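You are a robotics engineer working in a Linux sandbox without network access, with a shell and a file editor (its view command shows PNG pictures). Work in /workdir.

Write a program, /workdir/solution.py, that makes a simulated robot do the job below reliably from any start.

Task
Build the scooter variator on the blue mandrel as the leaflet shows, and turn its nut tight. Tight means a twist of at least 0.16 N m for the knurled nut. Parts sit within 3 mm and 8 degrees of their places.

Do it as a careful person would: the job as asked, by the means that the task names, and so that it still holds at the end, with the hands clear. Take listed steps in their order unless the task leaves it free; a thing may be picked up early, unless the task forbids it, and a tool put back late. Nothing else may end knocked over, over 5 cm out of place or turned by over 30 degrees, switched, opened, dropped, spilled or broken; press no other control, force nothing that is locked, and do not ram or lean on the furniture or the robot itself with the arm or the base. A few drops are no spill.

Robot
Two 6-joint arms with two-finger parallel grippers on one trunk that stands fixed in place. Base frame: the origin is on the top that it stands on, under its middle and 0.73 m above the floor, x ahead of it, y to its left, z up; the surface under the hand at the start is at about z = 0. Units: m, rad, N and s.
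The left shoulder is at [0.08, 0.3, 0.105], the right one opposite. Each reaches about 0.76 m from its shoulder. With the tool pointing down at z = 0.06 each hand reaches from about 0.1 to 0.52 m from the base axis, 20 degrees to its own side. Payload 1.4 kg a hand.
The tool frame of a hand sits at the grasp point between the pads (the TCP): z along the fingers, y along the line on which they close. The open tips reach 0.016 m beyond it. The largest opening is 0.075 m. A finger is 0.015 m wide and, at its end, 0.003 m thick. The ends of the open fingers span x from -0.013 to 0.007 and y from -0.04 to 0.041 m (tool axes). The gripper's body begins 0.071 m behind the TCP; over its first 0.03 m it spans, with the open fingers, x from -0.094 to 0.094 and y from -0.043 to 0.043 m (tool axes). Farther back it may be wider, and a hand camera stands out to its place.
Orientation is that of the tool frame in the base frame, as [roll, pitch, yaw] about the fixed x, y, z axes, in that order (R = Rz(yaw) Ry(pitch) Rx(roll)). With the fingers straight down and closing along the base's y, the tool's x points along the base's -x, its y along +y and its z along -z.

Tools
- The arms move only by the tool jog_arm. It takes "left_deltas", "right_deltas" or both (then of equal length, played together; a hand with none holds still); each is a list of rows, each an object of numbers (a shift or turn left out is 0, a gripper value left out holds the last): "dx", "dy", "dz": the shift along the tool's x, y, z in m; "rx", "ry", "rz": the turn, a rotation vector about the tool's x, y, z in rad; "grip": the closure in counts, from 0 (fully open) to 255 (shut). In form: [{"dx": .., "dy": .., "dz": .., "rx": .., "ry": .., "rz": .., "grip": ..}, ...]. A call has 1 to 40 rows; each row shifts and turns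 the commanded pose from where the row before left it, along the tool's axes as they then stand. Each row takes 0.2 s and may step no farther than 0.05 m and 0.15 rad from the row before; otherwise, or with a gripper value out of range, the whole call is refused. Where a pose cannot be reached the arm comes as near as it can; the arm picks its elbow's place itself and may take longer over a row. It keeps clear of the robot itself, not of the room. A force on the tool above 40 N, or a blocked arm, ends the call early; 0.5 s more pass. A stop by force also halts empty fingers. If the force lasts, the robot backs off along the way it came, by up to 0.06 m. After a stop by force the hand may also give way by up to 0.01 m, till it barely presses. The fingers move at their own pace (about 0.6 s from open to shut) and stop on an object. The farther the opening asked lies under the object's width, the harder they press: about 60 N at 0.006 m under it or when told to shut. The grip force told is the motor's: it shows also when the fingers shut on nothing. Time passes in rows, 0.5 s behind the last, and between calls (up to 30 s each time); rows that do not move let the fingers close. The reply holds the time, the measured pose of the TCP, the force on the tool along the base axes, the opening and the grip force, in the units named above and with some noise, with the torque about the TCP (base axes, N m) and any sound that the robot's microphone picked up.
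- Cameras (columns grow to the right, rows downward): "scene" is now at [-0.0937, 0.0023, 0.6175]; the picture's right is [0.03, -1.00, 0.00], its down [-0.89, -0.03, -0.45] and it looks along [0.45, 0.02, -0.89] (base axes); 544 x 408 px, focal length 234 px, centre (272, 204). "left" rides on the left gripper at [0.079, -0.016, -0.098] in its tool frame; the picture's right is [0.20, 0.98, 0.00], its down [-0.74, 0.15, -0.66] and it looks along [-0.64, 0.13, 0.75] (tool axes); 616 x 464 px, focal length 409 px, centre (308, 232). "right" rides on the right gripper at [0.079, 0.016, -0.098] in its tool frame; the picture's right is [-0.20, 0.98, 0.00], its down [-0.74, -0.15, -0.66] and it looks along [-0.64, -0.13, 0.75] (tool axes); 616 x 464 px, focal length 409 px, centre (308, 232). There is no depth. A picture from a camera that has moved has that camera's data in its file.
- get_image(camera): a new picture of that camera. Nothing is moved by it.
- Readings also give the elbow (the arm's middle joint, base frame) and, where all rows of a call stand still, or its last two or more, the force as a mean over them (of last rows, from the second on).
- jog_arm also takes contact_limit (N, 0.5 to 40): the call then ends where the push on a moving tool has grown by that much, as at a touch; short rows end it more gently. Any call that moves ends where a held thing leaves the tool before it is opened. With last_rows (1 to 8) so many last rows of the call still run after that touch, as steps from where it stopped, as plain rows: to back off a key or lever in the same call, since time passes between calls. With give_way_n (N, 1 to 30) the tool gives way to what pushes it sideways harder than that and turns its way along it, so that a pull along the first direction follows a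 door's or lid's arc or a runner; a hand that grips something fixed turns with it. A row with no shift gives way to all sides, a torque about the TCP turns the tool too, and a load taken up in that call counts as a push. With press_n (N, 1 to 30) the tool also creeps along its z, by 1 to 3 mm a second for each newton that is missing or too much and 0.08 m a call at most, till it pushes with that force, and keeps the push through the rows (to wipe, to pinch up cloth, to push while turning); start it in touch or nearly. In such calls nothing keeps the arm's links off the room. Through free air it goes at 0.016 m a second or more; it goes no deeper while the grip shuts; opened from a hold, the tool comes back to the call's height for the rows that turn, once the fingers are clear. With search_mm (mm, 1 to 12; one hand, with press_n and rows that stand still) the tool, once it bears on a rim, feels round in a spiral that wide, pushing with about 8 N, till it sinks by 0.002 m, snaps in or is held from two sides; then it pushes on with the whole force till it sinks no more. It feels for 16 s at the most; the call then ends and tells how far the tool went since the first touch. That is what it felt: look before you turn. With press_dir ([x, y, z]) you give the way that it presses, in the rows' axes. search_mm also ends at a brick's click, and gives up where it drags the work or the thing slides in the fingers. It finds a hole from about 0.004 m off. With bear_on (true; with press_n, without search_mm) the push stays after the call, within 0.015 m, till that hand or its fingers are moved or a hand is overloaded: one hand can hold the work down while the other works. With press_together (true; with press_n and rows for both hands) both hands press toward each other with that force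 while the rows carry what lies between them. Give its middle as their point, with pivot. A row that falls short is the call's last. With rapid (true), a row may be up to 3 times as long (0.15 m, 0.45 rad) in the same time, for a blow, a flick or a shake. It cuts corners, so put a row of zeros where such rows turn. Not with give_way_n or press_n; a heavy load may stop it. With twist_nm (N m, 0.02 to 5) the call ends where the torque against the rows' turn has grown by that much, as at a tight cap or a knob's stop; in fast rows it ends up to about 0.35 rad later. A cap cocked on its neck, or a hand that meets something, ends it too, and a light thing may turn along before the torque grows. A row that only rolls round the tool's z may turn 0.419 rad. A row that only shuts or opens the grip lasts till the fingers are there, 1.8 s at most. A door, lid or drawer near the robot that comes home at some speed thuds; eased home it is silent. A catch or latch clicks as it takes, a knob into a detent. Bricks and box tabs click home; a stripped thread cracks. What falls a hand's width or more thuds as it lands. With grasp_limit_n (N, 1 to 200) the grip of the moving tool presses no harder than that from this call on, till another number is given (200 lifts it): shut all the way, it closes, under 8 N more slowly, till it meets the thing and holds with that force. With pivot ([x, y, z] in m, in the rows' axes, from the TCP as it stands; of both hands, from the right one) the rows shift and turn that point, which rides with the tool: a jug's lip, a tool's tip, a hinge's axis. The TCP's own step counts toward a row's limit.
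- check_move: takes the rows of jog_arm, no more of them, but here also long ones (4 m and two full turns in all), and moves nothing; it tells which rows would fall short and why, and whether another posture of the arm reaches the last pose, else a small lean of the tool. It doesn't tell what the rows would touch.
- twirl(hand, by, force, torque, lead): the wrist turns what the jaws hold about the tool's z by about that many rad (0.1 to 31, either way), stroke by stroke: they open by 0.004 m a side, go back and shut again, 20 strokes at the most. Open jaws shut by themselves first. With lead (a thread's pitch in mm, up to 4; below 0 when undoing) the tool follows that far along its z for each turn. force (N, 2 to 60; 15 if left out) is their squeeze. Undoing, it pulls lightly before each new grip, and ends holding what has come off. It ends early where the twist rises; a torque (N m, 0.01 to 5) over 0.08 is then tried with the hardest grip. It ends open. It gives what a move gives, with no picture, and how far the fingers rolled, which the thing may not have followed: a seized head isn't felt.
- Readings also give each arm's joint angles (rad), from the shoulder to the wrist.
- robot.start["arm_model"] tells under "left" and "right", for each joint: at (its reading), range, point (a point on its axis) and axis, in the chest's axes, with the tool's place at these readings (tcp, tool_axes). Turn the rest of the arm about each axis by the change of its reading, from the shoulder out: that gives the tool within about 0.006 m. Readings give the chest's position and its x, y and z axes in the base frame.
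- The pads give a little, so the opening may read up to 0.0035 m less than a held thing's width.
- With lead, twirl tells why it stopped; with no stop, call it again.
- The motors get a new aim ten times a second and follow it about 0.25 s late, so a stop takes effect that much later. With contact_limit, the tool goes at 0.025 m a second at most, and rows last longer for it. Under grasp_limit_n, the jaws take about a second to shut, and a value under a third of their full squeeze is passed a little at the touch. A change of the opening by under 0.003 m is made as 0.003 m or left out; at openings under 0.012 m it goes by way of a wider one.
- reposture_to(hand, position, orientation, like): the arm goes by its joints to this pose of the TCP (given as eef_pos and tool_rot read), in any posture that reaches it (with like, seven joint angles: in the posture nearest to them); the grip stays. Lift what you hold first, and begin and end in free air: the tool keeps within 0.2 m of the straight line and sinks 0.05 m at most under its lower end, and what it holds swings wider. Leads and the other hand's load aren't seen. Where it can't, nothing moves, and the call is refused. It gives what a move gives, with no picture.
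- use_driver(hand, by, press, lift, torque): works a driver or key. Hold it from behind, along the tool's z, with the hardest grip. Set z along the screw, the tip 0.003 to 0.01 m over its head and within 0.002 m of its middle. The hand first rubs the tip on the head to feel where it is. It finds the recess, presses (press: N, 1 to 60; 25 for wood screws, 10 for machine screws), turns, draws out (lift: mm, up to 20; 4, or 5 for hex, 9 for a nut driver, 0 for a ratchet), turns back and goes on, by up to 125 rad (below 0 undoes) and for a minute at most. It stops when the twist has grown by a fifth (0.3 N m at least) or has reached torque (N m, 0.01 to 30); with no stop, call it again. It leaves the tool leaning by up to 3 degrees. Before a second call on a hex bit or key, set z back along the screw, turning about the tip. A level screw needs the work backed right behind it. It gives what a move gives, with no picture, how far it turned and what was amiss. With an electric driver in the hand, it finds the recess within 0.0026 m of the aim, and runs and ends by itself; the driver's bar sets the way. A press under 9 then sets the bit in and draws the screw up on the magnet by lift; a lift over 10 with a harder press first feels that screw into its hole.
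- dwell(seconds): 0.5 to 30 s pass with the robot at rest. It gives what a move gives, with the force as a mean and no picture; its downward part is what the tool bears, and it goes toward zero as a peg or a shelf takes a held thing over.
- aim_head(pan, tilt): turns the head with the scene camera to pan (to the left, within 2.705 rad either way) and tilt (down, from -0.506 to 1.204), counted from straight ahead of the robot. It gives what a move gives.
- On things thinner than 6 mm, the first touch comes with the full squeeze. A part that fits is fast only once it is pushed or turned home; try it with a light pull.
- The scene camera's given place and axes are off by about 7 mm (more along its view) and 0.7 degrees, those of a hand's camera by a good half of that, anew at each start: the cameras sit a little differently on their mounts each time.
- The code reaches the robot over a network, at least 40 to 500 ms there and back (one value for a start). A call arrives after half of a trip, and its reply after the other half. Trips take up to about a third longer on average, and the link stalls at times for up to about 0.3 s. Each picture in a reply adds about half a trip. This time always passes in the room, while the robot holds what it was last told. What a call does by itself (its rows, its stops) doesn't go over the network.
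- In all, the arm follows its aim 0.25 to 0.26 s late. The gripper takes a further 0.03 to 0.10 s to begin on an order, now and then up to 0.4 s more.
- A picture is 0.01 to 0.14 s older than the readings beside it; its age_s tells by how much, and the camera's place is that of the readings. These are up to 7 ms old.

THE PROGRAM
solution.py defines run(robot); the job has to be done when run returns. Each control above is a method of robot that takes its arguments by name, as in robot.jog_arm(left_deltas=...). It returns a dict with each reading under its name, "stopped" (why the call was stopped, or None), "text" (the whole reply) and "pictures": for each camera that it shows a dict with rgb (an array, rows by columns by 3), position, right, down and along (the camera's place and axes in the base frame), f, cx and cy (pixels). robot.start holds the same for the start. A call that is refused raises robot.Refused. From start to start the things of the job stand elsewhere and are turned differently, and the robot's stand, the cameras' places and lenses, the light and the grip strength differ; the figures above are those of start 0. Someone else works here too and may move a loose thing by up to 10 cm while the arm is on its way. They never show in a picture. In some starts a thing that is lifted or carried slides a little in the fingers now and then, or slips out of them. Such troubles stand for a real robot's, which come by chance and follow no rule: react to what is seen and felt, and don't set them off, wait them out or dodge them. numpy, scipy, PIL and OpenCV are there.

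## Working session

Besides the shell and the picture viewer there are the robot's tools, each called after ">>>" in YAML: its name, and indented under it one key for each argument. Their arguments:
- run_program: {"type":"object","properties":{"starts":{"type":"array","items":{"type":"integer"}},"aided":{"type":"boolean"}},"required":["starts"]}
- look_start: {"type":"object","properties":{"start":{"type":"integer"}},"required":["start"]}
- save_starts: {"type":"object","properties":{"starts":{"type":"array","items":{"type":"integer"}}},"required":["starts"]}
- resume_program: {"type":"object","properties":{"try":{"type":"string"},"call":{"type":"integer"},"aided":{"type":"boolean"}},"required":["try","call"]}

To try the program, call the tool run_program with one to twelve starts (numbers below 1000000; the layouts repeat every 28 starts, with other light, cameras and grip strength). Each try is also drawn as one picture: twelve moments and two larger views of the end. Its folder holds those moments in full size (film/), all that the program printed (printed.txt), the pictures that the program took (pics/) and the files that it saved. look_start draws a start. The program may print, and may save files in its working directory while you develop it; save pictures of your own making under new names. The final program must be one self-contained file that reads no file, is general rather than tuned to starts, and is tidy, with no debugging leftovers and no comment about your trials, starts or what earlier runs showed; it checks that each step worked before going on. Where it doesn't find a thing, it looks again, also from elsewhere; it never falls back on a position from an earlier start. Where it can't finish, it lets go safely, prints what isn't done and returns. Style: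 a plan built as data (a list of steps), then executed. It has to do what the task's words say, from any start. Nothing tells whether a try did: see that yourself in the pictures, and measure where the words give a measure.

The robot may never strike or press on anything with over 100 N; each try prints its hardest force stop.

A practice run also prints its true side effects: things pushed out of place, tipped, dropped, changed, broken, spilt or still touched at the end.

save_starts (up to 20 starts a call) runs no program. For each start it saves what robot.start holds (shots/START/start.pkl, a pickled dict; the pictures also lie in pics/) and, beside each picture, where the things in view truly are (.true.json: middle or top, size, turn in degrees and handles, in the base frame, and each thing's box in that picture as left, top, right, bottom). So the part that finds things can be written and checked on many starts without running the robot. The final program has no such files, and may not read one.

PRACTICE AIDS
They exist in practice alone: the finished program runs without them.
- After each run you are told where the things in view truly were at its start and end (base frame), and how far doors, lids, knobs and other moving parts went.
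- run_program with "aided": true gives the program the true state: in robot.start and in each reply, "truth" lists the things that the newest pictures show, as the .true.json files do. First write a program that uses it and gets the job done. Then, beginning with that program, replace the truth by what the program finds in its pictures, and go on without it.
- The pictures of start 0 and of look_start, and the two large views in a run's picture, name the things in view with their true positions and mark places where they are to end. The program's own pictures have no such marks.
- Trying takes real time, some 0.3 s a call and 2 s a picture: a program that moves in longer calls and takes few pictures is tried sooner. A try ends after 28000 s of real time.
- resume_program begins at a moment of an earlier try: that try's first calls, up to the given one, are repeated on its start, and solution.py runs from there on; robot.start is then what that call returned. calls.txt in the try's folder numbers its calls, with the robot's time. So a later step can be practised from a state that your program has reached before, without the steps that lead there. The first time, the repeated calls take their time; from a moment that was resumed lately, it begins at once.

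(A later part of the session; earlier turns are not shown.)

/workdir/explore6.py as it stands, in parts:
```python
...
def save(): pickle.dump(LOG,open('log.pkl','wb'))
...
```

```bash
cd /workdir && python3 - <<'E'
from PIL import Image, ImageDraw
import glob, os
for s in (262,271):
    fs = sorted(glob.glob(f'runs/034_start{s}/pics/*_left.png')+glob.glob(f'runs/034_start{s}/pics/*_right.png'), key=lambda p:int(os.path.basename(p).split('_')[0]))
    fs = fs[-40:-8] if s==262 else fs[-36:-4]
    W,H=308,232
    sheet=Image.new('RGB',(W*6,H*6))
    for i,f in enumerate(fs):
        im=Image.open(f).convert('RGB').resize((W,H))
        ImageDraw.Draw(im).text((4,4),os.path.basename(f),fill=(255,255,0))
        sheet.paste(im,((i%6)*W,(i//6)*H))
    sheet.save(f'/tmp/sheet_{s}.png')
E
```

```text
(no output)
```

View /tmp/sheet_262.png

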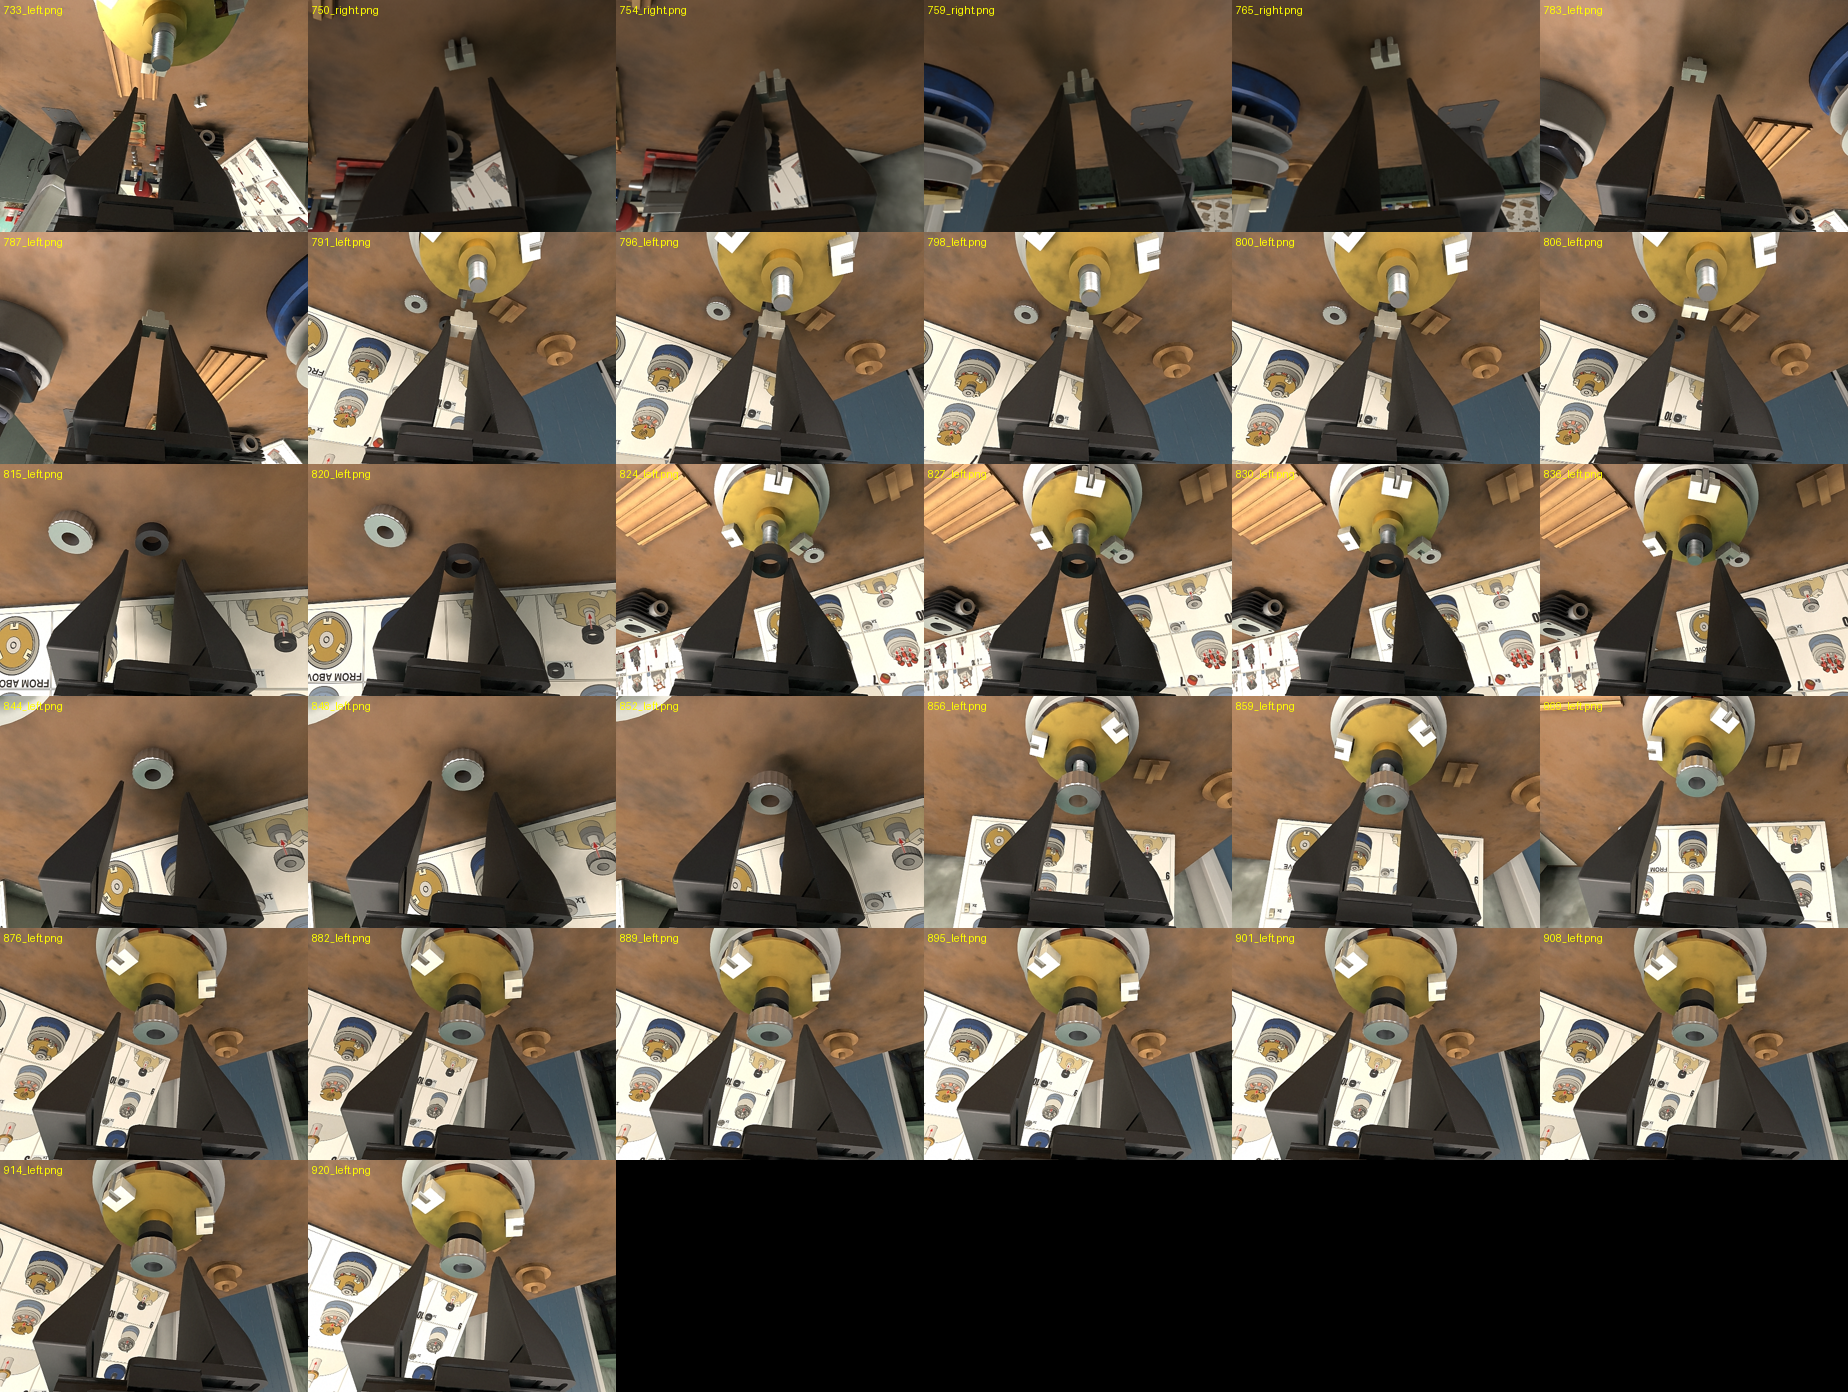

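View /tmp/sheet_271.png

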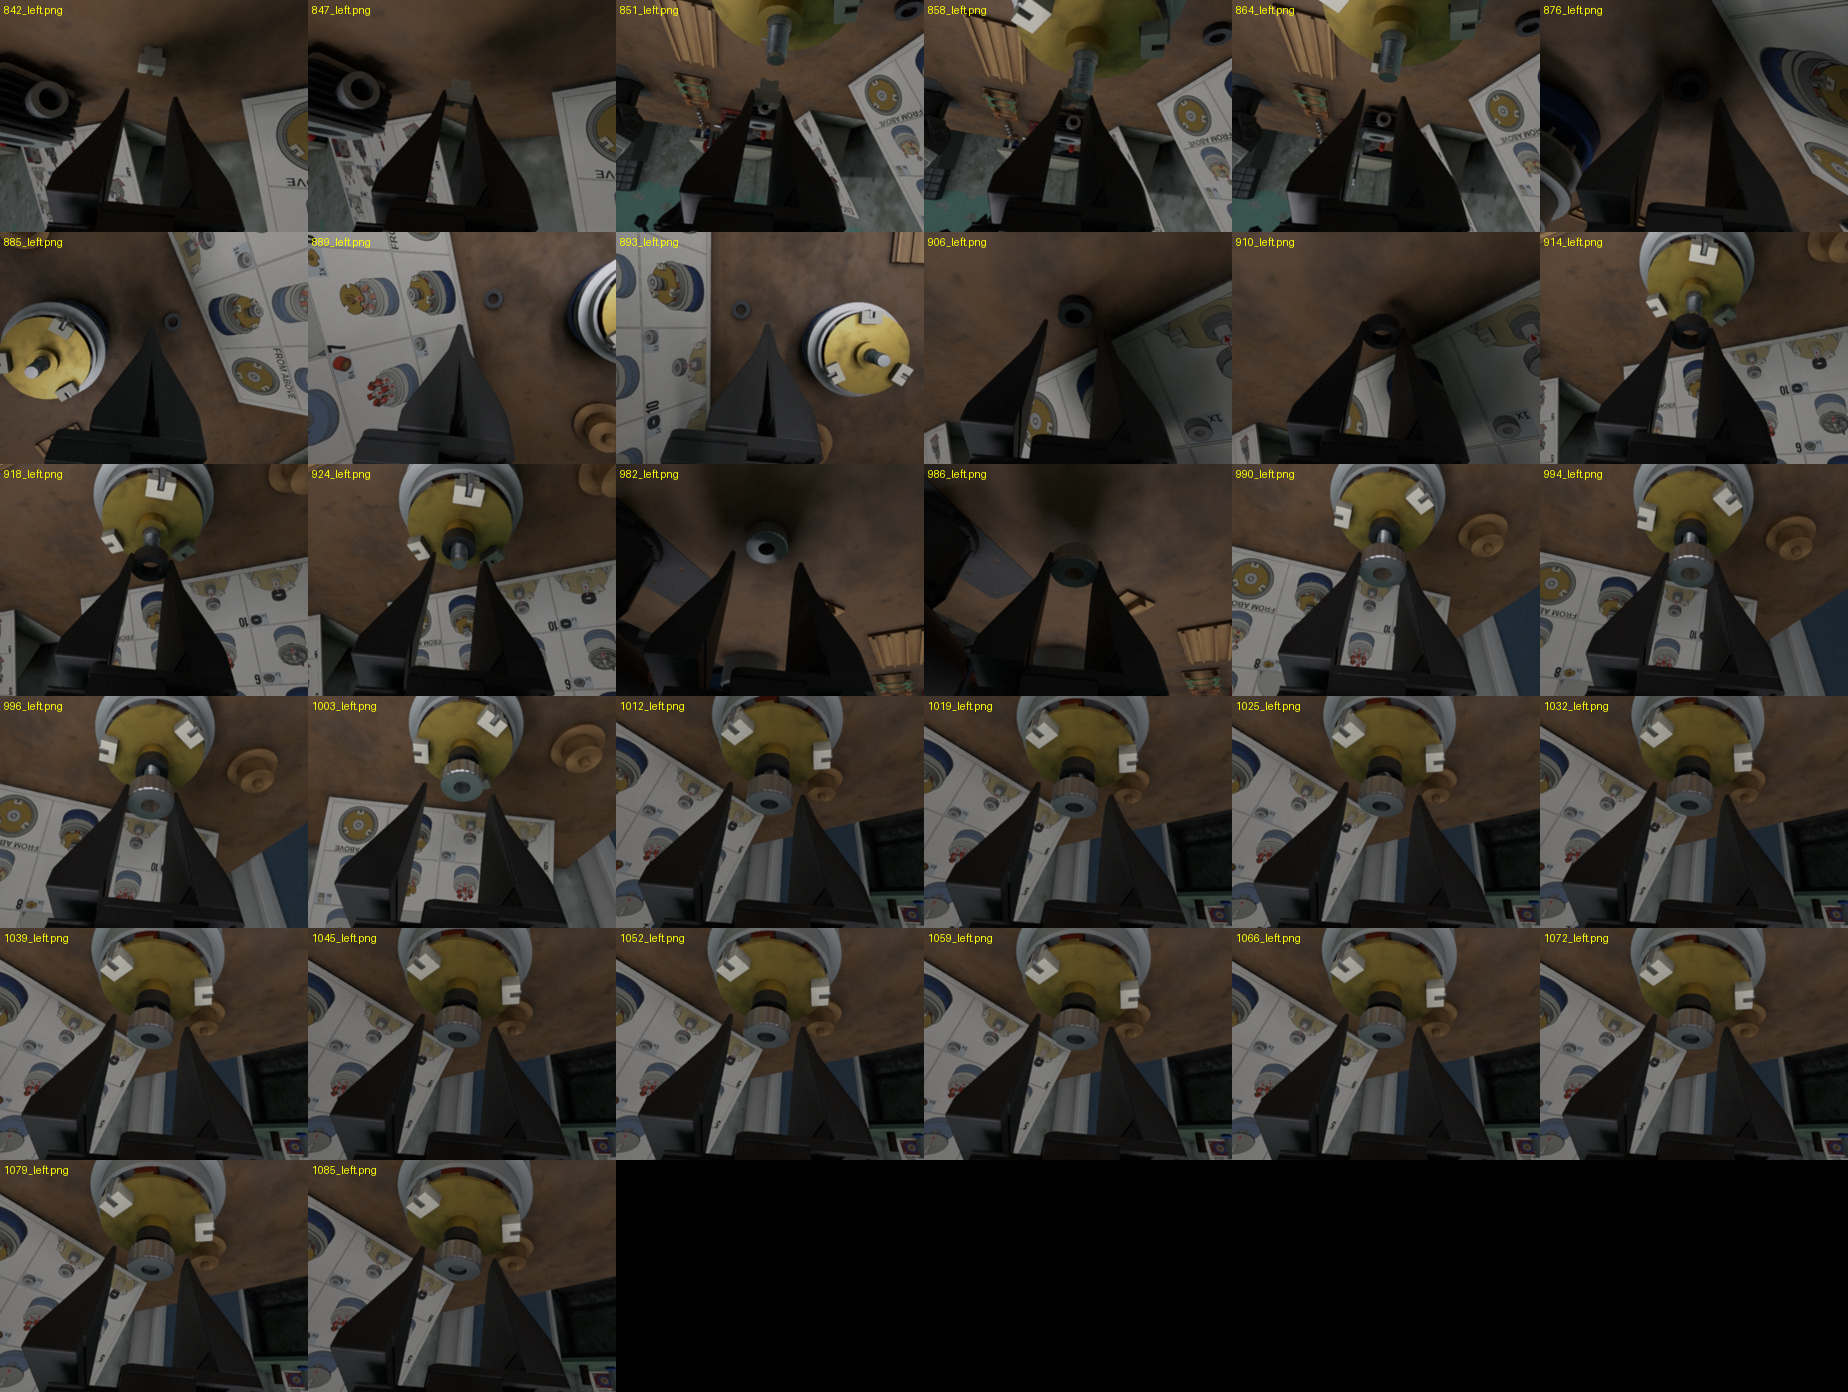

